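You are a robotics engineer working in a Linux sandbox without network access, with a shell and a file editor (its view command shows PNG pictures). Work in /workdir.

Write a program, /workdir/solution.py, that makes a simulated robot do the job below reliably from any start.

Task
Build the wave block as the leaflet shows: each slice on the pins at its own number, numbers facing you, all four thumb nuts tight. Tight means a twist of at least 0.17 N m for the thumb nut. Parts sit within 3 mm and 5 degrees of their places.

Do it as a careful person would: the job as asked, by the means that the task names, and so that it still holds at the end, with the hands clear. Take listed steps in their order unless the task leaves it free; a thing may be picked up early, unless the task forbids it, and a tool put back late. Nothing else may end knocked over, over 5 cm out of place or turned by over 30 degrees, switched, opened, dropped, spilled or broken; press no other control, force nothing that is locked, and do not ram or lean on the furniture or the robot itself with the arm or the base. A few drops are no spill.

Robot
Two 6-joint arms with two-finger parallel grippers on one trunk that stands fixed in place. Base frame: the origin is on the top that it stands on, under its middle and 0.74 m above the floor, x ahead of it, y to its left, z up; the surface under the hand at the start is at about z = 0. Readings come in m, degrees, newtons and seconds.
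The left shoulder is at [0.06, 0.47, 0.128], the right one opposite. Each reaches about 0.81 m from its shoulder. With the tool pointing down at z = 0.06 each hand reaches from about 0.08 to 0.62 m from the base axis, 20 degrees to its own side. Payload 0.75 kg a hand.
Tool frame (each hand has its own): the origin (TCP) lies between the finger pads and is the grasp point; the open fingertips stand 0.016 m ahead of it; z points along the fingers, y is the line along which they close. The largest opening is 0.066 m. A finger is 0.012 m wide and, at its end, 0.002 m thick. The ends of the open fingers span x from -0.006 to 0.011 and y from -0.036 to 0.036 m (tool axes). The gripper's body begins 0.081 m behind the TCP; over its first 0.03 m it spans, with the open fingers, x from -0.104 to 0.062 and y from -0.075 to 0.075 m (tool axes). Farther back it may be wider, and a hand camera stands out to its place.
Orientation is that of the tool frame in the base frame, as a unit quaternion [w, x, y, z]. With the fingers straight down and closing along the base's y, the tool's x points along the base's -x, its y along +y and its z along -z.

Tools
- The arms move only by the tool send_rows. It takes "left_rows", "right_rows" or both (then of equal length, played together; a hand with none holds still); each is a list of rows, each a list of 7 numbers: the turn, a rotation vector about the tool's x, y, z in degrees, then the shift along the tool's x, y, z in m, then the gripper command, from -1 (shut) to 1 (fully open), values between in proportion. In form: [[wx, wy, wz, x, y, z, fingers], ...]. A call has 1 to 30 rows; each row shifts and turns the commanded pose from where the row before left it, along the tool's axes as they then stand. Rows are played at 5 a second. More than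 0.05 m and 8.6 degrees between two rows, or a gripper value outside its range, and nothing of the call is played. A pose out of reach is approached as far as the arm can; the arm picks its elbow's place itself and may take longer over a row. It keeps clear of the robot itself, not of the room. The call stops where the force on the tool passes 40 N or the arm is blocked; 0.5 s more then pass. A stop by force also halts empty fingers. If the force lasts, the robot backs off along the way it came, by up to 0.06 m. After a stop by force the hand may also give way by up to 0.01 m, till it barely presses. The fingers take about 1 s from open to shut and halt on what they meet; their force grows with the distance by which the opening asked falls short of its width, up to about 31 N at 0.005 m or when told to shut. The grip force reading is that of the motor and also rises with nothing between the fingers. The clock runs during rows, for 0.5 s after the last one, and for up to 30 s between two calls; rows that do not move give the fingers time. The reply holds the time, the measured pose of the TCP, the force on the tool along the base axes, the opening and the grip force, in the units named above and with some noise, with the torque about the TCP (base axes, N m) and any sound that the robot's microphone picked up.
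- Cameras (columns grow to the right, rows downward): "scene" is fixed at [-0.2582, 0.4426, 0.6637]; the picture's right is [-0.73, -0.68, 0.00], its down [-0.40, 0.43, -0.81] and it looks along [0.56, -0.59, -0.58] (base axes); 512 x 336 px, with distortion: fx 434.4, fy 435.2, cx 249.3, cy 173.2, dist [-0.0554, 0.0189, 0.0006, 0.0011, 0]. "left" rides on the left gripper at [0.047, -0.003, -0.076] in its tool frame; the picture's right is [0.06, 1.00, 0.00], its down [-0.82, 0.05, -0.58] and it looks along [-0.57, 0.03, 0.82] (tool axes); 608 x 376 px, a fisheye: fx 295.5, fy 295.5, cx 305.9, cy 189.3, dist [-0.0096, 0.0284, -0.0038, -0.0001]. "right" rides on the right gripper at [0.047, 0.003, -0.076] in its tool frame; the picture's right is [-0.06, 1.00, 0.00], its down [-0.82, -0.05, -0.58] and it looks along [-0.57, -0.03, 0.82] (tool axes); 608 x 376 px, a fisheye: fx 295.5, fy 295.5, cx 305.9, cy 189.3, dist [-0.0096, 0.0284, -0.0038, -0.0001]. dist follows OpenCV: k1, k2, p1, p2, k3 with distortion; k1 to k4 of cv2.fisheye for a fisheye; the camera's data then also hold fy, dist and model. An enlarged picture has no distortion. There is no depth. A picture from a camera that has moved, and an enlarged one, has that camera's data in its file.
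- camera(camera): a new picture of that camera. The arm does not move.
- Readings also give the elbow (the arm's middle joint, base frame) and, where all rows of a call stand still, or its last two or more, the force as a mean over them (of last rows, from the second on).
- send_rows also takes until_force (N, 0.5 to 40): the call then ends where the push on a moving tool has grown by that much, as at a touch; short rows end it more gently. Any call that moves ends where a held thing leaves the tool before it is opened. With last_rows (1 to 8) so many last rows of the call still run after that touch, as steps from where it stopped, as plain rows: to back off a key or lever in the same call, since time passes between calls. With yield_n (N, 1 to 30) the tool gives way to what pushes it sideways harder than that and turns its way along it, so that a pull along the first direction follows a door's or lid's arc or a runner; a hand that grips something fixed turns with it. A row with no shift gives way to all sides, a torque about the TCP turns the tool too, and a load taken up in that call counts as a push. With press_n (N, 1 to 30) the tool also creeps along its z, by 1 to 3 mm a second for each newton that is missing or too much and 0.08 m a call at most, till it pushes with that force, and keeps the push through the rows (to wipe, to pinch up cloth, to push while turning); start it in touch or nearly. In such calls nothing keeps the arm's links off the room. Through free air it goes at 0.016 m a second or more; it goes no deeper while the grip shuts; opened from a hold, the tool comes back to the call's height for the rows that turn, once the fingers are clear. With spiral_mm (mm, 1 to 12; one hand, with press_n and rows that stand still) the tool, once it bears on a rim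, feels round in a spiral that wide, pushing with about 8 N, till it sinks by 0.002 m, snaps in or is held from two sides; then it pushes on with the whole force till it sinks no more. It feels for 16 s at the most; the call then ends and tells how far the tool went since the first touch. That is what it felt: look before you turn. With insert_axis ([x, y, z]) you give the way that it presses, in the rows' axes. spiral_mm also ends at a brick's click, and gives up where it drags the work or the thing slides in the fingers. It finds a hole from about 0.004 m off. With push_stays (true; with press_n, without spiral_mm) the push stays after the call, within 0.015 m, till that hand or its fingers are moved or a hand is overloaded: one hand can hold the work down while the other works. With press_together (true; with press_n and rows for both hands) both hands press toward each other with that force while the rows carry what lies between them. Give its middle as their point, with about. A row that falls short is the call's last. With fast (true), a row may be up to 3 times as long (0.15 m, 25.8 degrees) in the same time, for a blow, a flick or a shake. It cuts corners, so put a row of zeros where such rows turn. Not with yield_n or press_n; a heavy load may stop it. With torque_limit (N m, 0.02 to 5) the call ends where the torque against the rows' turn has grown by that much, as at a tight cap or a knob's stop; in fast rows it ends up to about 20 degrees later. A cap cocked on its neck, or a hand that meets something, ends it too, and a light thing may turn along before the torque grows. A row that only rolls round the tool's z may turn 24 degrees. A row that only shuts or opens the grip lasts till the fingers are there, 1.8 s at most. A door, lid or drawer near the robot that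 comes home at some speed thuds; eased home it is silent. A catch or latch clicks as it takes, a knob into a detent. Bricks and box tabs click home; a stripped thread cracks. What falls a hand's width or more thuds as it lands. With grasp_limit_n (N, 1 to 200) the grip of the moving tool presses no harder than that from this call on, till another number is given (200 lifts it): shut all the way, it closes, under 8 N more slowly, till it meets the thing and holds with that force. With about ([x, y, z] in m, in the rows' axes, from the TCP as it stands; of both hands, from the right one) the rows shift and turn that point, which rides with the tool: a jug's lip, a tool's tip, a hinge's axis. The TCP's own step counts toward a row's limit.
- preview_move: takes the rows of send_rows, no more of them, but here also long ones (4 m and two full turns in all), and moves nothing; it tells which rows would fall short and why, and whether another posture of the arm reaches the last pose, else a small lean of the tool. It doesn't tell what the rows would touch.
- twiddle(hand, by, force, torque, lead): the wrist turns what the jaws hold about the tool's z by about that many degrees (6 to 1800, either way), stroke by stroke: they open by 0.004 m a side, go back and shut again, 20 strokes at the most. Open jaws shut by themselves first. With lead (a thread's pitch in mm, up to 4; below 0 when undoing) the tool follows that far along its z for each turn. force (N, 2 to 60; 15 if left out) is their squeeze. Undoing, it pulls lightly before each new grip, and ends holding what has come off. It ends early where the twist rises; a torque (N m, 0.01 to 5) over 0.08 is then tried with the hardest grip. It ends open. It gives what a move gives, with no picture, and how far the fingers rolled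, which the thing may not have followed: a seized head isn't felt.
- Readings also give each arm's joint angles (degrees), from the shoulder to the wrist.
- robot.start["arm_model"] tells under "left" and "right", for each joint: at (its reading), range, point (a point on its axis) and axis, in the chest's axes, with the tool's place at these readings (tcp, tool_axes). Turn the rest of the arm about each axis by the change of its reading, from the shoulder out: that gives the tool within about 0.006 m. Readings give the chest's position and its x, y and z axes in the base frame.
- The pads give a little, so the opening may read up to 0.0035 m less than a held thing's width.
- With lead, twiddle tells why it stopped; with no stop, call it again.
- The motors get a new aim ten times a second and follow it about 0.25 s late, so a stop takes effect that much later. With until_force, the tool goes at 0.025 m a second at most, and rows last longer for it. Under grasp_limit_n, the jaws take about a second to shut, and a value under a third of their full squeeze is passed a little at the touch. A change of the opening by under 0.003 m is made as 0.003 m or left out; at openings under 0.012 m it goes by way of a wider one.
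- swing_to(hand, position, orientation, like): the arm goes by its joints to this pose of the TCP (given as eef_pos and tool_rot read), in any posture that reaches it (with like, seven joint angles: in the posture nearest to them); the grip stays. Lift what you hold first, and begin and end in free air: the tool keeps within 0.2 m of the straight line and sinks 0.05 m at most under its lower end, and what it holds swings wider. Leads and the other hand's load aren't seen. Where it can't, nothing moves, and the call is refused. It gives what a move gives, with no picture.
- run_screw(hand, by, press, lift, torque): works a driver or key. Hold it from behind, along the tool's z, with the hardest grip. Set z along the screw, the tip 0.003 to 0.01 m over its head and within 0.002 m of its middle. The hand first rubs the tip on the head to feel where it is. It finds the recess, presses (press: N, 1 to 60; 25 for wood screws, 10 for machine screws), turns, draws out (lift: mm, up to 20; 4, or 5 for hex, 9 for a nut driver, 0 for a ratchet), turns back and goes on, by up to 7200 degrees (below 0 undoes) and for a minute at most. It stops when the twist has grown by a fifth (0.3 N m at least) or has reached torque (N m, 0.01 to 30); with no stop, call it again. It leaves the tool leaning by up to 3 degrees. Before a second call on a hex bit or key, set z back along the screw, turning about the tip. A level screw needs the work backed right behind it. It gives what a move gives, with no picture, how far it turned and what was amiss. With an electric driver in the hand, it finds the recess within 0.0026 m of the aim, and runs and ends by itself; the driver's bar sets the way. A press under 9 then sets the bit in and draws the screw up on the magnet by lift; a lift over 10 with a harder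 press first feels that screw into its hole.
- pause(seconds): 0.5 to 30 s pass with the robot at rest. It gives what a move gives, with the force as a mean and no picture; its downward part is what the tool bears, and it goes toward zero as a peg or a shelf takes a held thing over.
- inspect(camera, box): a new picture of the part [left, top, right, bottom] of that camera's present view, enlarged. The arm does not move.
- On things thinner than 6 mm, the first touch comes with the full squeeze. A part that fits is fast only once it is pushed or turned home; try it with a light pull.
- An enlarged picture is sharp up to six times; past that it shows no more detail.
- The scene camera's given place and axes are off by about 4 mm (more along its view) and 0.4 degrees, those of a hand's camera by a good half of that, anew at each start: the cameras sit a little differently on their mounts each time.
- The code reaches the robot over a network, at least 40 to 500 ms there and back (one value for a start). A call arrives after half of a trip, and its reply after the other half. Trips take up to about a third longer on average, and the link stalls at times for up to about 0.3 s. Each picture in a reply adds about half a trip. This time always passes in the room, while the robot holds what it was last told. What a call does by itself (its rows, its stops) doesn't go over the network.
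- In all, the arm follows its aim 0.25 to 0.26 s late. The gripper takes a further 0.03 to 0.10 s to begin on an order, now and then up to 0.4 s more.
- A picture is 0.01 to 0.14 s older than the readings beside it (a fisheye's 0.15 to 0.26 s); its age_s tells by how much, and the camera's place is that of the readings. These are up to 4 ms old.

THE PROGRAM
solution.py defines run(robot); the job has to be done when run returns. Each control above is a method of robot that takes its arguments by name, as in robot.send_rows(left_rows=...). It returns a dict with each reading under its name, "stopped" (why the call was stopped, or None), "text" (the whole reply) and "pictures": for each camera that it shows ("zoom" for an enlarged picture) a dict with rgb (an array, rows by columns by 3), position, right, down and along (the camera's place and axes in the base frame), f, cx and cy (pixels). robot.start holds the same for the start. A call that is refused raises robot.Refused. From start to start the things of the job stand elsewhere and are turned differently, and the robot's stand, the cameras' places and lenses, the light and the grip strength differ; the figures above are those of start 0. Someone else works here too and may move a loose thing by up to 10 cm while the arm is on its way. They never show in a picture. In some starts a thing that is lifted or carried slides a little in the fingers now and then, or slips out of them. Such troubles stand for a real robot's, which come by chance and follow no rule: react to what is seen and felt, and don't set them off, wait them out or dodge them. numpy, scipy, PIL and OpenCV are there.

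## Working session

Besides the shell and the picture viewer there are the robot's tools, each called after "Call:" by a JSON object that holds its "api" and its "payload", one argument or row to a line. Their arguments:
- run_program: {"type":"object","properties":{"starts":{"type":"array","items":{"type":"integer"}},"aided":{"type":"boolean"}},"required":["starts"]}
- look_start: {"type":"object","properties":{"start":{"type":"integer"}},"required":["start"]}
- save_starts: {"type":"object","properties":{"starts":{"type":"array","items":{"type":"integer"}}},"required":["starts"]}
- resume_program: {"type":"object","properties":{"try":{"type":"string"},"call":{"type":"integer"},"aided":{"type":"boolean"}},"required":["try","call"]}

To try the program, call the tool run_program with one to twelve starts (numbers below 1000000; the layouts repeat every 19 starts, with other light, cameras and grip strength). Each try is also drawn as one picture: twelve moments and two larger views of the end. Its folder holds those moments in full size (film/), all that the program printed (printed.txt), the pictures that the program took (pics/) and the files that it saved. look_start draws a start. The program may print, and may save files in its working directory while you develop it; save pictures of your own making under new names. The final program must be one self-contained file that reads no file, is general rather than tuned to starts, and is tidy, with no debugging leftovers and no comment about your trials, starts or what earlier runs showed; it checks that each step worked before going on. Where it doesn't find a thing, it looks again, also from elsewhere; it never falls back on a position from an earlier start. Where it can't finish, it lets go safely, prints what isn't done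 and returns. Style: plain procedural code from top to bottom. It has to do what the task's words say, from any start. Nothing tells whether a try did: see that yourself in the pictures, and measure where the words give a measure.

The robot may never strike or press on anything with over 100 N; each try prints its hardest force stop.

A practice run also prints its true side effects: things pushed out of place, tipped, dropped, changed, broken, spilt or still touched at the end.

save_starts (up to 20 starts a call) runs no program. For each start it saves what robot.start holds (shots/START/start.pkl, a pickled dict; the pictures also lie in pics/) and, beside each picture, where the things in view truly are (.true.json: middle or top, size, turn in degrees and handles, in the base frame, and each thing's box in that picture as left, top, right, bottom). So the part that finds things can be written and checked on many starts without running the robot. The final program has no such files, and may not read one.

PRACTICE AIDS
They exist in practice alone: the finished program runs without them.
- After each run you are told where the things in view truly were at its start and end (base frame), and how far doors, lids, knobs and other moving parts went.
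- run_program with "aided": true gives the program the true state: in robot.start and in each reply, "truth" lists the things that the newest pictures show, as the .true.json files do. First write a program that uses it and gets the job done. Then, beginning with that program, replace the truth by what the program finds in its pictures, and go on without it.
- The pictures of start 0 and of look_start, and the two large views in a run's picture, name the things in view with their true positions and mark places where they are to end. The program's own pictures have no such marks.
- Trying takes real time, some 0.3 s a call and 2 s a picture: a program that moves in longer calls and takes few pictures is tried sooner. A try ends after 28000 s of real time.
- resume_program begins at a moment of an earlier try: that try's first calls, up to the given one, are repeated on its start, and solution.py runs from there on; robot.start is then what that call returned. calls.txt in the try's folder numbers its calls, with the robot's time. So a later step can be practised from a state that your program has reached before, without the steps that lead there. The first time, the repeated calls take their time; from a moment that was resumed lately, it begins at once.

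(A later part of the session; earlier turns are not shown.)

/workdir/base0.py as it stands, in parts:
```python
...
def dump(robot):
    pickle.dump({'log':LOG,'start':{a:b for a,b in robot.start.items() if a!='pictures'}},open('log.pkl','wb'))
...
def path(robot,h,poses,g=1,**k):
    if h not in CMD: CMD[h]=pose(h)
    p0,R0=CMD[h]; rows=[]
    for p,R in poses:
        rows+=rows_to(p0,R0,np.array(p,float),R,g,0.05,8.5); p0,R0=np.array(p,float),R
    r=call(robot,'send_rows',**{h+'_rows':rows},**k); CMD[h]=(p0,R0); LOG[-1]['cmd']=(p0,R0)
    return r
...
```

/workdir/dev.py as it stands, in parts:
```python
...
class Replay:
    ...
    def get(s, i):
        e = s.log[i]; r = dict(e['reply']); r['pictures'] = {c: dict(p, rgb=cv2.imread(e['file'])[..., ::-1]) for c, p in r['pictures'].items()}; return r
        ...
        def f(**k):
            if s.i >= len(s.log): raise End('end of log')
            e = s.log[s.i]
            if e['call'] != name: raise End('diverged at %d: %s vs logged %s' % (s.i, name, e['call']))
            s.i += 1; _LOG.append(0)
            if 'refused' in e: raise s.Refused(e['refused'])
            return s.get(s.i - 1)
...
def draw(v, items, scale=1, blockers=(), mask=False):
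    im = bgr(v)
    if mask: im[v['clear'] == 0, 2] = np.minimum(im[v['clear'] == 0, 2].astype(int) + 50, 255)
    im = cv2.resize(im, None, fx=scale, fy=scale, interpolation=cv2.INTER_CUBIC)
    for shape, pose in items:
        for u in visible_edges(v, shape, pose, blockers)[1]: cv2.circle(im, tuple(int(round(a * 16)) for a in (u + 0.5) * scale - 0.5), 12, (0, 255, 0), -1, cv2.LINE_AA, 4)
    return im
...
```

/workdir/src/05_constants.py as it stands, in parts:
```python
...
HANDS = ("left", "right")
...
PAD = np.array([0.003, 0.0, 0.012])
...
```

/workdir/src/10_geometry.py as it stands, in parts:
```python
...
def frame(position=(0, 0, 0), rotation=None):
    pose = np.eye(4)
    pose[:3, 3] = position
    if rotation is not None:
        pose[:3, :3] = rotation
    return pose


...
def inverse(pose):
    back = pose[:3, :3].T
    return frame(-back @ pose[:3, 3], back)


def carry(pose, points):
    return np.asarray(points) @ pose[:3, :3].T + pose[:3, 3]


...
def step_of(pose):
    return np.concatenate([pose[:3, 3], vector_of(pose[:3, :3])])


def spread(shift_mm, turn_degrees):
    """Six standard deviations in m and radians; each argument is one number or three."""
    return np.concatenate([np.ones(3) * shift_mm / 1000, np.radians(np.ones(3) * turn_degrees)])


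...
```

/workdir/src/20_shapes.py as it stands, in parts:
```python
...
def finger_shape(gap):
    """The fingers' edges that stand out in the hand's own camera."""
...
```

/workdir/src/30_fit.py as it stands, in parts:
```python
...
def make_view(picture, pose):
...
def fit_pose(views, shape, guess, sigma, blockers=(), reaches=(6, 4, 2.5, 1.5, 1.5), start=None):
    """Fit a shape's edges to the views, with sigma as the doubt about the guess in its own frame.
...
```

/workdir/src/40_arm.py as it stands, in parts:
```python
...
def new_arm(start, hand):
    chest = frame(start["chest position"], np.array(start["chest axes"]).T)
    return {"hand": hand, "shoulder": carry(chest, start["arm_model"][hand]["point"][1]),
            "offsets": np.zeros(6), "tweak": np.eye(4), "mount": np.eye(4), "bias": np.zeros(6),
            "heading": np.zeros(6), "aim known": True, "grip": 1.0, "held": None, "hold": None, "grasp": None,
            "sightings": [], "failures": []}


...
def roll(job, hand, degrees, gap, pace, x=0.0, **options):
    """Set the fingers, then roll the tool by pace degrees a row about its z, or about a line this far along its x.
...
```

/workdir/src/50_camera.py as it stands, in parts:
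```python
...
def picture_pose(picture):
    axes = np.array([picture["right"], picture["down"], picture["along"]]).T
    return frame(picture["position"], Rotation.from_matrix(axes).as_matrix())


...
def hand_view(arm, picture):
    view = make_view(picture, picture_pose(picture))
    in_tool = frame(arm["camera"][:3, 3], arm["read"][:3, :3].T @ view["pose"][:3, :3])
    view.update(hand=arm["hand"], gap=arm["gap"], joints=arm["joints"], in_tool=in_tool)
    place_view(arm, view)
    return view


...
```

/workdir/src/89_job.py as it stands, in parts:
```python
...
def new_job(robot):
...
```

View /workdir/runs/029_start184/film.png

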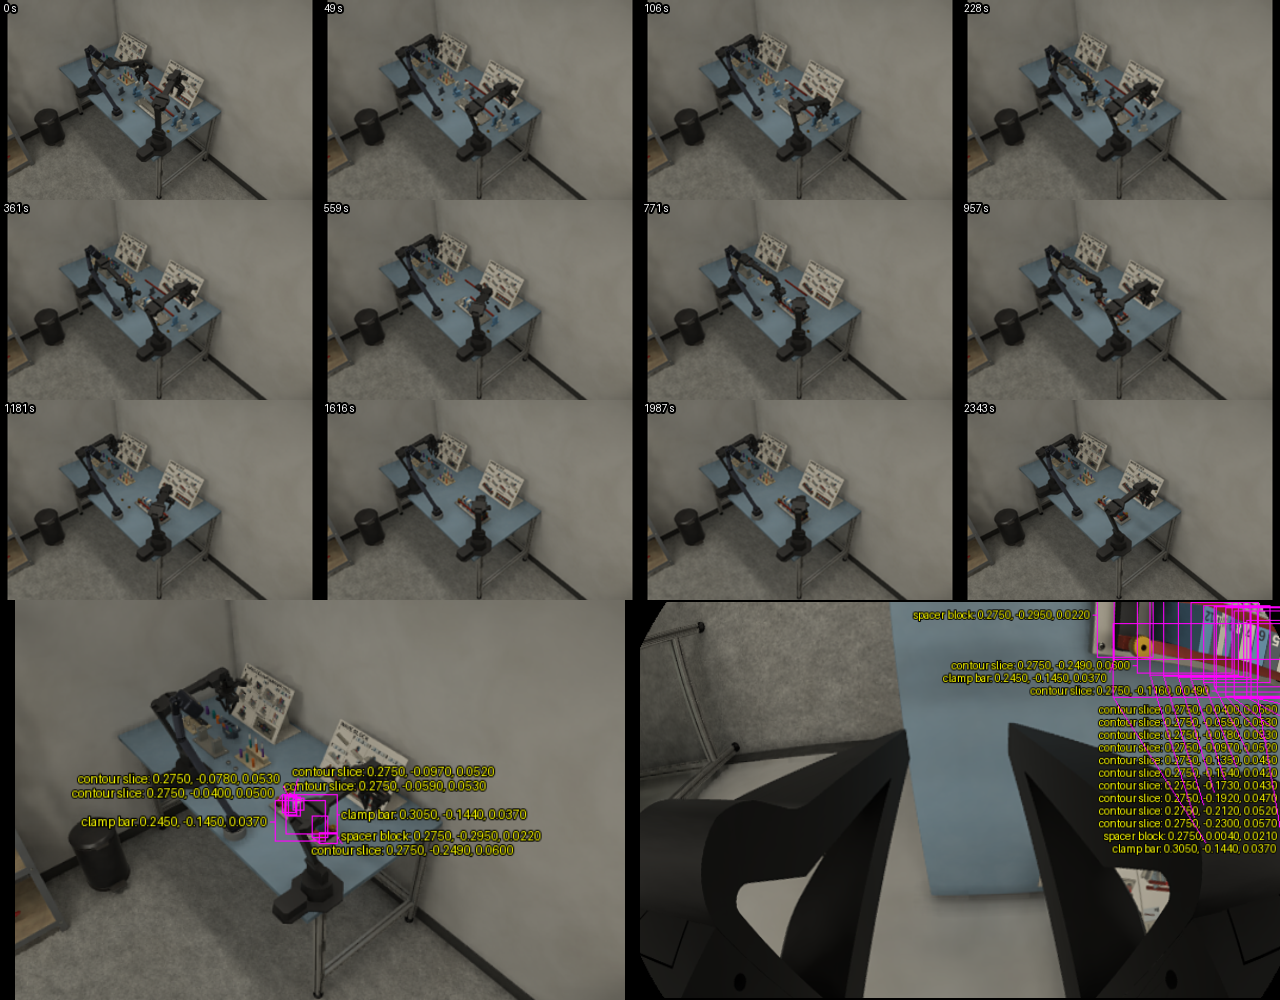

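```bash
cd /workdir; cat src/50_camera.py; head -12 runs/029_start184/notes.txt | cut -c1-200; grep "gripped\|hold " runs/029_start184/notes.txt | grep -A1 "right" | cut -c1-130 | head -70
```

```text
# ---------------------------------------------------------------- the hands' cameras

def paint(view, solids, pose, mask, value, grow):
    for solid in solids:
        corners = solid["corners"]
        chords = corners[:, None, None] + (corners[:, None] - corners[:, None, None]) * np.linspace(0, 0.5, 3)[:, None]
        points = carry(inverse(view["pose"]) @ pose, chords.reshape(-1, 3))
        points = points[unit(points)[:, 2] > 0.2]
        if len(points) < 3:
            continue
        hull = cv2.convexHull(np.round(lens_pixels(view["lens"], points)).astype(np.int32))
        cv2.fillConvexPoly(mask, hull, value)
        if grow:
            cv2.polylines(mask, [hull], True, value, 2 * grow + 1)


def picture_pose(picture):
    axes = np.array([picture["right"], picture["down"], picture["along"]]).T
    return frame(picture["position"], Rotation.from_matrix(axes).as_matrix())


def place_view(arm, view):
    """Set the view's pose in the room from the readings at which it was taken."""
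    view["tool"] = tool_at(arm, view["joints"])
    view["pose"] = view["tool"] @ arm["mount"] @ view["in_tool"]


def hand_view(arm, picture):
    view = make_view(picture, picture_pose(picture))
    in_tool = frame(arm["camera"][:3, 3], arm["read"][:3, :3].T @ view["pose"][:3, :3])
    view.update(hand=arm["hand"], gap=arm["gap"], joints=arm["joints"], in_tool=in_tool)
    place_view(arm, view)
    return view


def mask_fingers(view):
    paint(view, finger_solids(view["gap"]), view["tool"], view["clear"], 0, round(view["lens"]["f"] / 200))
    return view


def mount_camera(arm, picture):
    """Find how the camera sits on the hand from the fingers in its picture."""
    arm["lens"] = make_view(picture, np.eye(4))["lens"]
    arm["camera"] = inverse(arm["read"]) @ picture_pose(picture)
    arm["mount"] = np.eye(4)
    view = hand_view(arm, picture)
    fit = fit_pose([view], finger_shape(arm["gap"]), view["tool"], spread(1.7, 0.25), reaches=(12, 8, 5, 3, 2, 1.5))
    arm["mount"] = inverse(fit["pose"]) @ view["tool"]
    return fit["support"]


def look(job, hand):
    picture = job["robot"].camera(camera=hand)["pictures"][hand]
    return mask_fingers(hand_view(job["arms"][hand], picture))


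def camera_at(arm, tool):
    """A view without a picture, to tell what the camera would see with the tool at this pose."""
    return {"lens": arm["lens"], "pose": tool @ arm["mount"] @ arm["camera"]}


def viewpoint(target, yaw, lean, distance, ahead=13.0):
    """The tool pose from which the target is seen this many degrees ahead of the fingers' direction."""
    axes = pointing(yaw, lean)
    sight = axes @ turn("y", -ahead)[:, 2]
    return frame(np.asarray(target) - distance * sight - axes @ CAMERA_PLACE, axes)


# ---------------------------------------------------------------- the plate, and the arms' errors

def level_grid(x0, x1, y0, y1, z, cell):
    xs, ys = np.meshgrid(np.arange(x0, x1, cell), np.arange(y0, y1, cell), indexing="ij")
    return np.stack([xs, ys, np.full_like(xs, z)], -1)


def plate_guesses(view):
    """Poses at which two rows of dark dots in the view match the plate's pins."""
    cell = 0.002
    grid = level_grid(0.0, 0.6, -0.6, 0.4, PLATE_HEIGHT + PIN_HEIGHT / 2, cell)
    grey = view["image"].mean(2)
    around = cv2.morphologyEx(grey, cv2.MORPH_CLOSE, cv2.getStructuringElement(cv2.MORPH_ELLIPSE, (15, 15)))
    dark = np.clip(1 - grey / (around + 10) - 0.3, 0, None) * view["clear"]
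    dark = cv2.GaussianBlur(sample(dark.astype(np.float32), pixels_of(view, grid)), (0, 0), 1.2)
    pins = np.array([(pin_x(n), y, 0) for n in range(1, 13) for y in (-ROW_HALF_SPACING, ROW_HALF_SPACING)])
    guesses = []
    for yaw in np.arange(-120, -59, 2.0):
        for scale in (0.95, 1.0, 1.05):
            pattern = np.zeros((141, 141), np.float32)
            for shift, value in ((0, 1.0), (-0.5, -0.5), (0.5, -0.5)):
                cells = carry(upright(0, 0, 0, yaw), pins + [shift * PIN_PITCH, 0, 0])[:, :2] * scale / cell + 70
                np.add.at(pattern, tuple(np.round(cells).astype(int).T), value)
            score = cv2.filter2D(dark, -1, pattern, borderType=cv2.BORDER_CONSTANT)
            best = np.unravel_index(np.argmax(score), score.shape)
            guesses.append((score[best], upright(*grid[best][:2], 0, yaw)))
    best = max(guesses, key=lambda guess: guess[0])[1]
    return [best @ frame((shift * PIN_PITCH, 0, 0)) for shift in (0, -1, 1, -2, 2)]


def sight_plate(job, view):
    """Fit the plate in a view and keep the fit for the calibration; returns whether it was seen."""
    arm, shape = job["arms"][view["hand"]], job["shapes"]["plate"]
    fits = []
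    if len(arm["sightings"]) >= 2:
        fits.append(fit_pose([view], shape, job["plate"], spread(6, 1.5), reaches=(7, 5, 3, 2, 1.5)))
    if len(arm["sightings"]) < 4 and not (fits and fits[0]["support"] > 0.6):
        fits += [fit_pose([view], shape, guess, spread(10, 4), reaches=(6, 5, 4, 3, 2, 1.5))
                 for guess in plate_guesses(view)]
    fit = max(fits, key=lambda fit: fit["support"])
    if fit["support"] < 0.55 or fit["count"] < 150:
        return False
    doubt = np.linalg.inv(0.2 * fit["weight"] + np.eye(6)) + np.diag(spread(0.4, 0.1) ** 2)
    arm["sightings"].append({"joints": view["joints"], "plate": inverse(view["tool"]) @ fit["pose"],
                             "scale": np.linalg.inv(np.linalg.cholesky(doubt))})
    if job["plate"] is None:
        job["plate"] = upright(*fit["pose"][:2, 3], 0, yaw_of(fit["pose"]))
    calibrate(job)
    return True


def calibrate(job):
    """Find the joints' offsets and the plate's place that agree best with all sightings."""
    arms = list(job["arms"].values())
    doubts = np.concatenate([[0.8, 1.5, 1.5, 3.0, 3.0, 3.0], spread(1.0, 0.25)])

    def misfits(values):
        job["plate"] = upright(values[-3] / 1000, values[-2] / 1000, 0, values[-1])
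        errors = [values[:-3]]
        for arm, own in zip(arms, values[:-3].reshape(-1, 12) * doubts):
            arm["offsets"], arm["tweak"] = own[:6], pose_of(own[6:])
            errors += [seen["scale"] @ step_of(inverse(tool_at(arm, seen["joints"]) @ seen["plate"]) @ job["plate"])
                       for seen in arm["sightings"]]
        return np.concatenate(errors)

    start = [np.concatenate([arm["offsets"], step_of(arm["tweak"])]) / doubts for arm in arms]
    start = np.concatenate(start + [job["plate"][:2, 3] * 1000, [yaw_of(job["plate"])]])
    misfits(least_squares(misfits, start, loss="soft_l1", f_scale=2.0, ftol=1e-4, max_nfev=12).x)
    for arm in arms:
        arm["pose"] = tool_at(arm, arm["joints"])
[56]   leaflet [ 0.52 -0.15] [ 0.53 -0.15] -90.53 0.50
[56] found {'slice': 12, 'spacer': 2, 'bar': 2, 'nut': 4} [9, 9]
[56] checkpoint survey
[56] missing {'slice': 0, 'spacer': 0, 'bar': 0, 'nut': 0} [[ 0.25  0.36]
 [ 0.26  0.43]
 [ 0.67 -0.59]
 [ 0.67  0.42]
 [ 0.62  0.45]]
[56] plan slice 1 [ 0.32 -0.43] cost 0.73 seat [ 0.27 -0.04] [('right', -12, 0, 44)]
[59]   refit a nut [-1.81 -1.09  0.16] 0.08 0.86 85 85
[59]   refit slice 5 [-1.47 -0.73 -0.38] -0.27 0.79 76 187
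[59]   refit slice 12 [-1.96 -0.92  0.3 ] 0.05 0.77 138 190
[64] gripped slice 1 right 42.80 44.00 [-0.83 -0.25 -0.28 -0.18  0.08  0.01]
[68]   hold [0.41 2.92 0.17 0.24 0.18 0.15] 0.75 115 [0 0 0]
--
[106] gripped slice 3 right 42.80 44.00 [ 0.34  0.46  0.27  0.07 -0.04 -0.03]
[110]   hold [-0.53  2.88 -0.35  0.39 -0.51 -0.11] 0.77 120 [0 0 0]
--
[146] gripped slice 4 right 42.80 44.00 [ 0.75  0.49  0.16 -0.29  0.38  0.22]
[150]   hold [ 0.37  2.79  0.44  0.45  0.12 -0.25] 0.63 105 [0 0 0]
--
[166] gripped slice 5 right 42.80 44.00 [-0.18  0.43 -0.93 -0.3  -0.12 -0.23]
[171]   hold [ 0.1   3.07  0.13 -0.3   0.55  0.33] 0.71 116 [0 0 0]
--
[186] gripped slice 6 right 42.80 44.00 [-0.04 -0.77 -0.61  0.05 -0.11  0.21]
[190]   hold [-0.33  2.87 -0.3   0.04 -0.22  0.21] 0.73 131 [0 0 0]
--
[222] gripped slice 7 right 42.80 44.00 [-0.63  1.94 -0.92  0.03 -0.33  0.02]
[226]   hold [-0.65  2.73 -0.51 -0.1   0.03 -0.24] 0.68 92 [0 0 0]
--
[243] gripped slice 8 right 42.80 44.00 [ 0.22 -0.42  0.86  0.2   0.08  0.43]
[247]   hold [ 0.23  3.42  0.42 -0.14  0.94  0.01] 0.76 119 [0 0 0]
--
[278] gripped slice 9 right 42.80 44.00 [ 0.82  0.21  0.66 -0.04  0.31  0.14]
[282]   hold [-0.47  0.1  -0.14  0.16  0.13 -0.16] 0.53 102 [0.01 0.01 7.  ]
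--
[301] gripped slice 10 right 42.80 44.00 [ 0.34 -0.41  0.3  -0.03 -0.11 -0.23]
[306]   hold [-0.34  3.1   0.44  0.26  0.03  0.14] 0.70 119 [0 0 0]
--
[324] gripped slice 11 right 42.90 44.00 [ 0.85 -0.02  0.38 -0.01  0.08  0.26]
[329]   hold [-1.02  2.97 -0.22  0.14 -0.54  0.03] 0.74 121 [0 0 0]
--
[344] gripped slice 12 right 42.90 44.00 [ 0.64  0.27 -0.19  0.02  0.15 -0.16]
[349]   hold [-2.34  2.76 -1.65  0.33 -4.1  -0.45] 0.58 128 [0.01 0.01 7.  ]
--
[364] gripped a spacer right 20.80 21.80 [-0.29  0.09  0.1   0.01  0.   -0.09]
[369]   hold [-3.26 -0.77 -0.72 -2.07 -0.11 -0.09] 0.67 97 [0 0 0]
--
[385] gripped a spacer right 0.00 21.80 [-0.85 -0.61  0.43 -0.   -0.04 -0.07]
[402] gripped a spacer right 0.00 21.80 [-0.44  0.82  0.96 -0.12 -0.08 -0.3 ]
[420] gripped a spacer right 20.70 21.80 [-0.04  0.06 -0.66 -0.09 -0.05 -0.14]
[424]   hold [-3.08  0.17 -3.32 -4.35 -0.07 -0.66] 0.77 61 [0 0 0]
--
[446] gripped a bar right 13.80 14.00 [ 0.66  0.32  0.89 -0.14  0.18  0.36]
[448]   hold [-0.24 -0.08  0.01  0.22 -0.07  0.12] 0.80 118 [0 0 0]
--
[490] gripped a bar right 13.80 14.00 [-0.56 -0.28 -0.39  0.16 -0.28 -0.22]
[492]   hold [-0.23  4.82 -0.52  0.9   0.07 -0.28] 0.82 74 [0 0 0]
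--
[578] gripped a nut right 21.20 24.00 [ 1.85  0.29 -0.54 -0.11 -0.24 -0.21]
[580]   hold [ 2.9  -2.08  0.08  0.08 -1.1   0.01] 0.69 61 [0 0 0]
[590] gripped a nut right 16.50 24.00 [-4.78 -0.72 -1.14 -0.21 -0.74  0.16]
[606] gripped a nut right 16.50 24.00 [-5.08 -0.41 -0.66 -0.07 -0.62  0.13]
[622] gripped a nut right 17.40 24.00 [-4.57  0.39 -1.72 -0.21 -0.81 -0.13]
[639] gripped a nut right 17.80 24.00 [-4.45 -0.71 -2.17 -0.02 -1.06 -0.47]
[656] gripped a nut right 15.50 24.00 [ 0.95 -6.83 -1.82  1.3   0.35  0.38]
[674] gripped a nut right 21.50 24.00 [ 1.81  0.12  0.83  0.3   0.29 -0.3 ]
[679]   hold [ 2.61 -1.27  0.81 -0.73  0.33 -0.01] 0.80 59 [0 0 0]
--
[856] gripped a nut right 21.30 24.00 [-0.95  0.3  -3.8   0.03 -0.19 -0.12]
[858]   hold [ 3.67 -0.99  0.5  -0.17  0.18 -0.  ] 0.68 58 [0 0 0]
[868] gripped a nut right 0.00 24.00 [-1.25  1.14 -2.09 -0.19 -0.13  0.22]
[888] gripped a nut right 21.20 24.00 [-0.83 -0.26 -0.99  0.25 -0.11 -0.05]
[892]   hold [ 0.95 -2.86  0.19 -0.05  0.6  -0.04] 0.79 58 [0 0 0]
```

```bash
cd /workdir; cat t41.py; python3 t41.py runs/029_start184 3 0.7 576 580 588 671 679 892
```

```text
exec(open('dev.py').read())
R=Replay(sys.argv[1]); fs=[R.log[int(i)-1]['file'] for i in sys.argv[4:]]; mont(fs,'v/m.png',int(sys.argv[2]),float(sys.argv[3]))
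```

```bash
cd /workdir; cat > t60.py <<'E'
exec(open('dev.py').read())
R=Replay(sys.argv[1]); job=new_job(R); ims=[]
for h,arm in job['arms'].items():
    m=arm['mount']; print(h, step_of(m)/spread(1,1), arm['gap'])
    v=hand_view(arm,R.start['pictures'][h]); 
    s=fit_pose([v], finger_shape(arm["gap"]), v["tool"], spread(0.01, 0.01), reaches=(2,1.5)); print(s['support'], s['count'])
    v['image']=v['image']*1.8
    ims.append(draw(v,[(finger_shape(arm['gap']),v['tool'])],2))
cv2.imwrite('v/m.png',np.vstack(ims))
E
python3 t60.py runs/029_start184; sed -n '/^def finger_shape/,/^def /p' src/20_shapes.py; cat src/30_fit.py
```

```text
left [-0.47 -2.27  1.51 -0.16 -0.11  0.06] 0.066
0.9608676837495213 100
right [-1.78 -2.77 -3.4   0.06 -0.08  0.06] 0.066
0.3526132507517379 100
def finger_shape(gap):
    """The fingers' edges that stand out in the hand's own camera."""
    shape = empty_shape()
    for side in (-1, 1):
        near_tip, far_tip, near_root, far_root = (FINGER_EDGES + [0, gap / 2, 0]) * [1, side, 1]
        add_line(shape, near_tip, far_tip, 0.001)
        add_line(shape, near_tip, near_root, 0.002)
        add_line(shape, far_tip, far_root, 0.003)
    return shape


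def shape_about(shape, origin):
# ---------------------------------------------------------------- fitting shapes to pictures

def make_view(picture, pose):
    lens = {key: picture[key] for key in ("f", "fy", "cx", "cy", "dist", "model") if key in picture}
    image = cv2.GaussianBlur(np.asarray(picture["rgb"], np.float32), (0, 0), 0.7)
    rows, columns = np.indices(image.shape[:2])
    clear = np.zeros(image.shape[:2], np.uint8)
    clear[3:-3, 3:-3] = 1
    if lens.get("model") == "fisheye":
        clear[np.hypot(columns - lens["cx"], rows - lens["cy"]) > 1.08 * lens["f"]] = 0
    return {"lens": lens, "image": image, "clear": clear, "pose": pose}


def visible_edges(view, shape, pose, blockers):
    """The shape's edge points that the view can see: own-frame points, pixels and pixel normals."""
    eye = view["pose"][:3, 3]
    points, tangents = outline_points(shape, carry(inverse(pose), eye))
    placed = carry(pose, points)
    pixels = pixels_of(view, placed)
    keep = sample(view["clear"], pixels, True) > 0
    keep[keep] = ~hidden(placed[keep], eye, [(shape["solids"], pose)], -0.00015)
    keep[keep] = ~hidden(placed[keep], eye, blockers, -0.00015)
    points, pixels = points[keep], pixels[keep]
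    along = pixels_of(view, carry(pose, points + tangents[keep] * 1e-4)) - pixels
    span = np.linalg.norm(along, axis=1) * np.linalg.norm(placed[keep] - eye, axis=1) / view["lens"]["f"]
    keep = span > 0.15e-4
    return points[keep], pixels[keep], unit(along[keep]) @ np.array([[0.0, 1.0], [-1.0, 0.0]])


def edge_profiles(view, pixels, normals, reach):
    """Offsets along the normals and the contrast of an edge at each of them."""
    offsets = np.arange(-math.ceil(reach * 2) - 2, math.ceil(reach * 2) + 3) * 0.5
    line = pixels[:, None] + offsets[:, None] * normals[:, None]
    aside = (normals @ np.array([[0.0, 1.0], [-1.0, 0.0]]))[:, None]
    colours = sum(sample(view["image"], line + shift * aside) for shift in (-0.8, 0.8)) / 2
    change = np.linalg.norm(colours[:, 2:] - colours[:, :-2], axis=2)
    return offsets[1:-1], change, colours[:, 1:-1].mean(2)


def find_edges(view, pixels, normals, reach):
    """For each pixel, the offset to the likeliest edge within reach, and how clear it is (0 to 1)."""
    offsets, change, brightness = edge_profiles(view, pixels, normals, reach)
    inner = change[:, 1:-1]
    peak = (inner >= change[:, :-2]) & (inner > change[:, 2:])
    clarity = np.clip((inner - 1.5) / (0.07 * brightness[:, 1:-1] + 2.5), 0, None)
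    clarity = peak * clarity / (1 + clarity)
    best = np.argmax(clarity ** 2 * np.exp(-(offsets[1:-1] / reach) ** 2), axis=1)
    index = np.arange(len(pixels))
    before, top, after = change[index, best], change[index, best + 1], change[index, best + 2]
    fine = np.clip((after - before) / (2 * (2 * top - before - after) + 1e-9), -0.5, 0.5)
    return offsets[best + 1] + 0.5 * fine, clarity[index, best]


def edge_slopes(view, points, normals, pose):
    """How the edge points move along their normals for a small step of the pose in its own frame."""
    placed = carry(pose, points)
    pixels = pixels_of(view, placed)
    slopes = np.stack([np.sum((pixels_of(view, placed + 1e-5 * pose[:3, axis]) - pixels) * normals, 1)
                       for axis in range(3)], 1) / 1e-5
    return np.hstack([slopes, np.cross(points, slopes)])


def fit_pose(views, shape, guess, sigma, blockers=(), reaches=(6, 4, 2.5, 1.5, 1.5), start=None):
    """Fit a shape's edges to the views, with sigma as the doubt about the guess in its own frame.

    Returns the pose, the share of edge points that met an edge, their count and the fit's weight.
    """
    pose = guess if start is None else start
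    weight, support, count = np.zeros((6, 6)), 0.0, 0
    for reach in reaches:
        slopes, offsets, clarity = [], [], []
        for view in views:
            points, pixels, normals = visible_edges(view, shape, pose, blockers)
            scale = view["lens"]["f"] / 300
            offset, clear = find_edges(view, pixels, normals, reach * scale ** 0.8)
            slopes.append(edge_slopes(view, points, normals, pose) / scale ** 0.5)
            offsets.append(offset / scale ** 0.5)
            clarity.append(clear)
        slopes, offsets, clarity = np.vstack(slopes), np.concatenate(offsets), np.concatenate(clarity)
        count = len(offsets)
        if count < 8:
            return {"pose": pose, "support": 0.0, "count": count, "weight": np.zeros((6, 6))}
        drift, step = step_of(inverse(guess) @ pose), np.zeros(6)
        for width in np.array([0.8, 0.5, 0.35, 0.3]) * reach:
            trust = clarity ** 2 / (1 + ((offsets - slopes @ step) / width) ** 2) ** 2 / (0.35 * reach) ** 2
            weight = slopes.T @ (slopes * trust[:, None])
            step = np.linalg.solve(weight + np.diag(sigma ** -2.0), slopes.T @ (trust * offsets) - drift / sigma ** 2)
        pose = pose @ pose_of(step)
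        support = float(np.mean(np.minimum(clarity * 2, 1) * np.exp(-((offsets - slopes @ step) / 0.9) ** 2)))
    return {"pose": pose, "support": support, "count": count, "weight": weight}


def fit_nearby(view, shape, guess, sigma, blockers, reaches):
    """Fit a shape to one view; if that goes badly, also from guesses a little aside, as an arm can be that far off."""
    best = fit_pose([view], shape, guess, sigma, blockers, reaches)
    for angle in range(0, 360, 60):
        if best["support"] < 0.52:
            fit = fit_pose([view], shape, frame(0.005 * turn("z", angle)[:, 0]) @ guess, sigma, blockers, reaches)
            best = fit if fit["support"] > best["support"] + 0.06 else best
    return best
```

View /workdir/v/m.png

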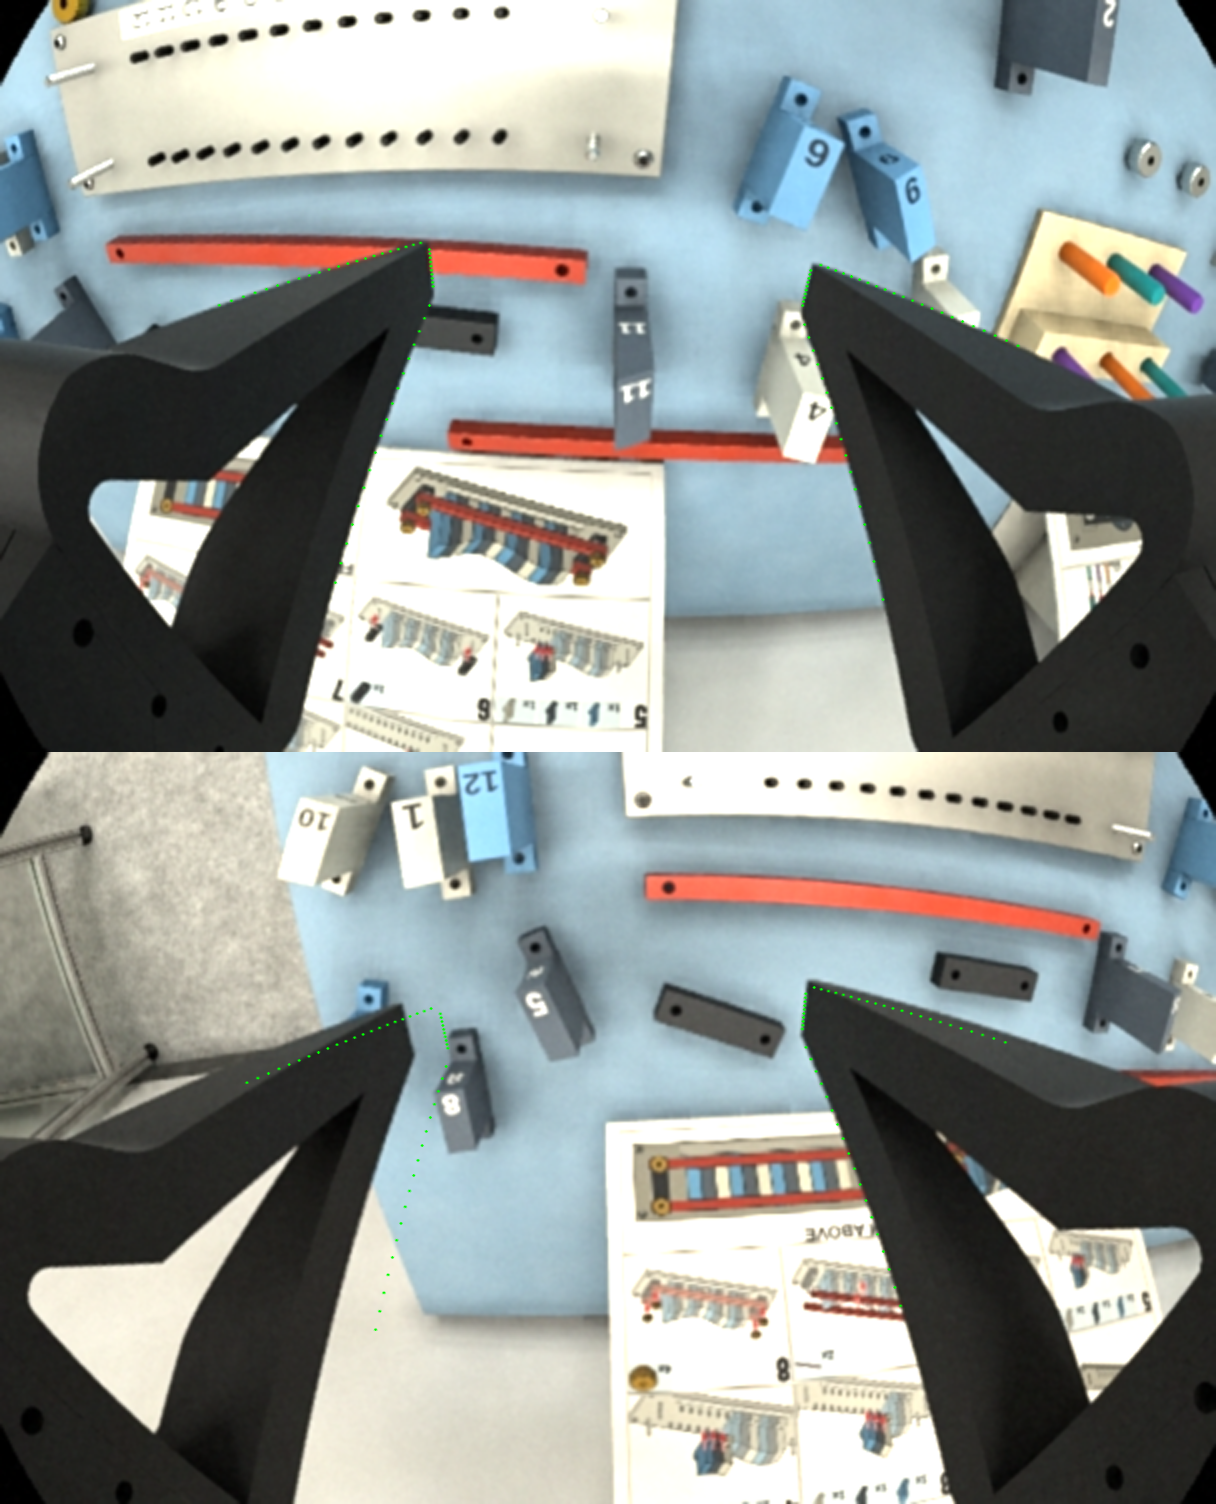

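```bash
cd /workdir; cat > t61.py <<'E'
exec(open('dev.py').read())
import os
rows=[]; seen=set()
for d in sorted(glob.glob('runs/*_start*'))[::-1]:
    s=int(d.split('start')[1])
    if s in seen or not os.path.exists(d+'/log.pkl'): continue
    try: R=Replay(d)
    except Exception as e: continue
    if R.start.get('t',1)>0.01 or len(R.log)<60 or 'left' not in R.start['pictures'] or 'rgb' not in R.start['pictures']['left']: continue
    seen.add(s)
    for h in HANDS:
        arm=new_arm(R.start,h); job={'arms':{h:arm}}; 
        arm['read']=frame(R.start[h+'_eef_pos'],Rotation.from_quat(np.roll(R.start[h+'_tool_rot'],-1)).as_matrix())
        pic=R.start['pictures'][h]; cam=inverse(arm['read'])@picture_pose(pic); sh=finger_shape(R.start[h+'_finger_gap'])
        v=make_view(pic,cam)
        f0=fit_pose([v],sh,np.eye(4),spread(1.7,0.25),reaches=(12,8,5,3,2,1.5))
        fs=[f0]+[fit_pose([v],sh,np.eye(4),spread(1.7,0.25),reaches=(8,5,3,2,1.5),start=frame(0.003*sg*np.eye(3)[k])) for k in range(3) for sg in (-1,1)]
        f1=max(fs,key=lambda f:f['support'])
        idx=[i for i,e in enumerate(R.log[:56]) if e['call']=='camera' and e['args']['camera']==h and 'file' in e]
        if len(idx)<5: continue
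        ims=[cv2.imread(R.log[i]['file'])[...,::-1] for i in idx]
        vm=make_view(dict(pic,rgb=np.median(ims,0)),cam)
        f2=fit_pose([vm],sh,np.eye(4),spread(1.7,0.25),reaches=(12,8,5,3,2,1.5))
        tip=lambda f: carry(f['pose'],PAD)*1000
        rows.append((s,h,f0['support'],f1['support'],f2['support'],tip(f0)-tip(f2),tip(f1)-tip(f2),tip(f2)-PAD*1000))
pickle.dump(rows,open('t61.pkl','wb'))
print(len(rows))
for k in (2,3,4): print(np.percentile([r[k] for r in rows],[0,2,5,25,50,100]))
for k in (5,6,7): a=np.array([r[k] for r in rows]); print('mean',a.mean(0),'std',a.std(0),'max',np.abs(a).max(0))
for r in rows:
    if min(r[2:5])<0.75 or np.abs(r[5]).max()>0.5: print(r[0],r[1],np.array(r[2:5]),r[5],r[6],r[7])
E
python3 t61.py; cat src/40_arm.py | head -80
```

```text
153
[0.35 0.41 0.8  0.93 0.95 0.99]
[0.44 0.71 0.89 0.94 0.95 0.99]
[0.34 0.97 0.98 0.98 0.99 0.99]
mean [-0.05 -0.01  0.14] std [0.27 0.23 0.73] max [1.7  1.9  4.99]
mean [-0.    0.01  0.03] std [0.2  0.15 0.42] max [1.96 1.26 3.72]
mean [ 0.27 -0.33 -0.88] std [1.85 1.65 2.49] max [5.68 4.41 7.32]
184 right [0.35 0.44 0.34] [-0.87  0.61  1.83] [ 1.96 -0.96 -1.58] [2.68 2.17 1.56]
183 right [0.63 0.93 0.99] [-1.45 -1.57  4.65] [-0.01  0.02  0.05] [ 3.12  3.   -5.03]
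178 right [0.4  0.97 0.99] [ 0.71 -0.06  4.54] [-0.01  0.01 -0.01] [-0.88 -1.11 -6.46]
137 left [0.7  0.97 0.99] [-0.56  0.52  1.57] [-0.03  0.   -0.01] [-0.78 -4.1  -3.19]
131 right [0.38 0.69 0.7 ] [-1.7   0.63  1.55] [-0.21  0.21  0.66] [ 4.04 -2.13 -0.29]
114 right [0.66 0.69 0.99] [-1.58 -1.9   4.99] [-1.17  1.26  3.72] [ 4.12  1.34 -7.32]
97 right [0.7  0.7  0.98] [-0.98  0.88  3.15] [-0.97  0.87  3.11] [ 3.74 -3.64 -3.07]
108 left [0.4  0.98 0.98] [-1.38 -0.25 -0.01] [-0.01 -0.    0.  ] [ 5.68 -1.32 -2.33]

# ---------------------------------------------------------------- the arms

def pointing(yaw, lean=0.0, side=0.0):
    """Tool axes: straight down with the camera looking along yaw, then leant back and to the side."""
    return turn("z", yaw) @ turn("y", lean) @ turn("x", side) @ DOWN


def arm_points(arm, joints):
    """Elbow, wrist and the tool's pose for these joint angles."""
    rotation = turn("z", joints[0]) @ turn("y", joints[1])
    elbow = arm["shoulder"] + rotation @ UPPER_ARM
    rotation = rotation @ turn("y", joints[2])
    wrist = elbow + rotation[:, 2] * FOREARM
    rotation = rotation @ turn("z", joints[3]) @ turn("y", joints[4]) @ turn("z", joints[5])
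    return elbow, wrist, frame(wrist + rotation[:, 2] * WRIST_TO_TCP, rotation)


def solve_joints(arm, pose):
    """Joint angles with the elbow up that put the tool there, or as near as the arm's length lets it."""
    x, y, z = pose[:3, 3] - pose[:3, 2] * WRIST_TO_TCP - arm["shoulder"]
    upper, crook = math.hypot(UPPER_ARM[0], UPPER_ARM[2]), math.atan2(UPPER_ARM[0], UPPER_ARM[2])
    span = min(max(math.sqrt(x * x + y * y + z * z), 0.02), upper + FOREARM - 1e-6)
    swing = math.degrees(math.atan2(y, x))
    rise = math.acos((upper ** 2 + span ** 2 - FOREARM ** 2) / (2 * upper * span))
    shoulder = math.degrees(math.atan2(math.hypot(x, y), z) - rise - crook)
    elbow = math.degrees(math.acos((span ** 2 - upper ** 2 - FOREARM ** 2) / (2 * upper * FOREARM)) + crook)
    rest = (turn("z", swing) @ turn("y", shoulder + elbow)).T @ pose[:3, :3]
    wrist = math.atan2(rest[1, 2], rest[0, 2]), math.acos(min(1.0, rest[2, 2])), math.atan2(rest[2, 1], -rest[2, 0])
    return np.array([swing, shoulder, elbow, *np.degrees(wrist)])


def tool_at(arm, joints):
    """Where the fingers truly are at these joint readings."""
    return arm_points(arm, joints + arm["offsets"])[2] @ arm["tweak"]


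def joints_for(arm, pose, margin=0.0):
    """The joint readings at which the fingers truly are at this pose, or None out of reach."""
    true = solve_joints(arm, pose @ inverse(arm["tweak"]))
    joints = true - arm["offsets"]
    within = np.all(joints > JOINT_LOW + margin) and np.all(joints < JOINT_HIGH - margin)
    return joints if within and true[2] > STRAIGHT_ELBOW else None


def take_readings(job, reply):
    for hand, arm in job["arms"].items():
        w, x, y, z = reply[hand + "_tool_rot"]
        arm["read"] = frame(reply[hand + "_eef_pos"], Rotation.from_quat([x, y, z, w]).as_matrix())
        arm["joints"] = solve_joints(arm, arm["read"])
        arm["pose"] = tool_at(arm, arm["joints"])
        arm["gap"] = reply[hand + "_finger_gap"]
        arm["force"], arm["torque"] = np.array(reply[hand + "_wrist_force"]), np.array(reply[hand + "_torque"])
        if arm["held"]:
            arm["held"]["pose"] = arm["pose"] @ arm["hold"]


def new_arm(start, hand):
    chest = frame(start["chest position"], np.array(start["chest axes"]).T)
    return {"hand": hand, "shoulder": carry(chest, start["arm_model"][hand]["point"][1]),
            "offsets": np.zeros(6), "tweak": np.eye(4), "mount": np.eye(4), "bias": np.zeros(6),
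            "heading": np.zeros(6), "aim known": True, "grip": 1.0, "held": None, "hold": None, "grasp": None,
            "sightings": [], "failures": []}


def aim_for(arm, joints):
    """The aim that brings the joints here: it leads them against their weight and the friction they meet."""
    elbow, wrist, tool = arm_points(arm, joints)
    upper, fore, hand = np.diff([arm["shoulder"], elbow, wrist, tool[:3, 3]], axis=0) @ turn("z", joints[0])[:, 0]
    levers = np.array([0, upper + 0.7 * fore + 0.15 * hand, fore + 0.2 * hand, 0, 0, 0])
    lead = arm["heading"] * (JOINT_FRICTION + FRICTION_PER_LEVER * np.abs(levers)) - SAG_PER_LEVER * levers
    return arm_points(arm, joints + lead + arm["bias"])[2]


def rows_between(start, end, grip, count):
    step = step_of(inverse(start) @ end) / count
    return [[*map(float, np.degrees(step[3:])), *map(float, rotation_of(step[3:] * index).T @ step[:3]), float(grip)]
            for index in range(count)]
```

```bash
cd /workdir; python3 - <<'E'
s=open('t61.py').read()
s=s.replace("""        fs=[f0]+[fit_pose([v],sh,np.eye(4),spread(1.7,0.25),reaches=(8,5,3,2,1.5),start=frame(0.003*sg*np.eye(3)[k])) for k in range(3) for sg in (-1,1)]
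        f1=max(fs,key=lambda f:f['support'])
""","""        G=[frame(np.array(a)*0.004-0.004) for a in np.ndindex(3,3,3)]
        multi=lambda v: max((fit_pose([v],sh,np.eye(4),spread(1.7,0.25),reaches=(8,5,3,2,1.5),start=g) for g in G),key=lambda f:f['support'])
        t0=time.time(); f1=multi(v); T=time.time()-t0
""").replace("f2=fit_pose([vm],sh,np.eye(4),spread(1.7,0.25),reaches=(12,8,5,3,2,1.5))","f2=multi(vm)").replace("print(len(rows))","print(len(rows),T)")
open('t61.py','w').write(s)
E
python3 t61.py
```

```text
153 0.13852429389953613
[0.35 0.41 0.8  0.93 0.95 0.99]
[0.87 0.89 0.91 0.94 0.95 0.99]
[0.97 0.98 0.98 0.98 0.99 0.99]
mean [-0.08  0.01  0.2 ] std [0.5  0.36 1.08] max [4.98 3.17 9.2 ]
mean [-0.    0.   -0.01] std [0.01 0.01 0.03] max [0.04 0.03 0.14]
mean [ 0.3  -0.35 -0.95] std [1.93 1.65 2.52] max [6.78 4.41 7.33]
184 right [0.35 0.93 0.99] [-4.98  3.17  9.2 ] [ 0.01  0.01 -0.01] [ 6.78 -0.38 -5.81]
183 right [0.63 0.93 0.99] [-1.44 -1.57  4.64] [-0.01  0.03  0.05] [ 3.12  3.   -5.02]
178 right [0.4  0.97 0.99] [ 0.71 -0.06  4.54] [-0.01  0.01 -0.02] [-0.88 -1.11 -6.46]
137 left [0.7  0.97 0.99] [-0.56  0.52  1.56] [-0.03 -0.   -0.03] [-0.78 -4.1  -3.18]
131 right [0.38 0.89 0.98] [-2.62  1.47  4.57] [-0.02  0.02  0.09] [ 4.97 -2.97 -3.31]
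114 right [0.66 0.96 0.99] [-1.58 -1.9   4.99] [-0.    0.01 -0.01] [ 4.12  1.34 -7.33]
97 right [0.7  0.97 0.99] [-0.98  0.88  3.16] [-0.    0.   -0.01] [ 3.74 -3.65 -3.08]
108 left [0.4  0.98 0.98] [-1.38 -0.25 -0.02] [-0. -0. -0.] [ 5.68 -1.32 -2.32]
```

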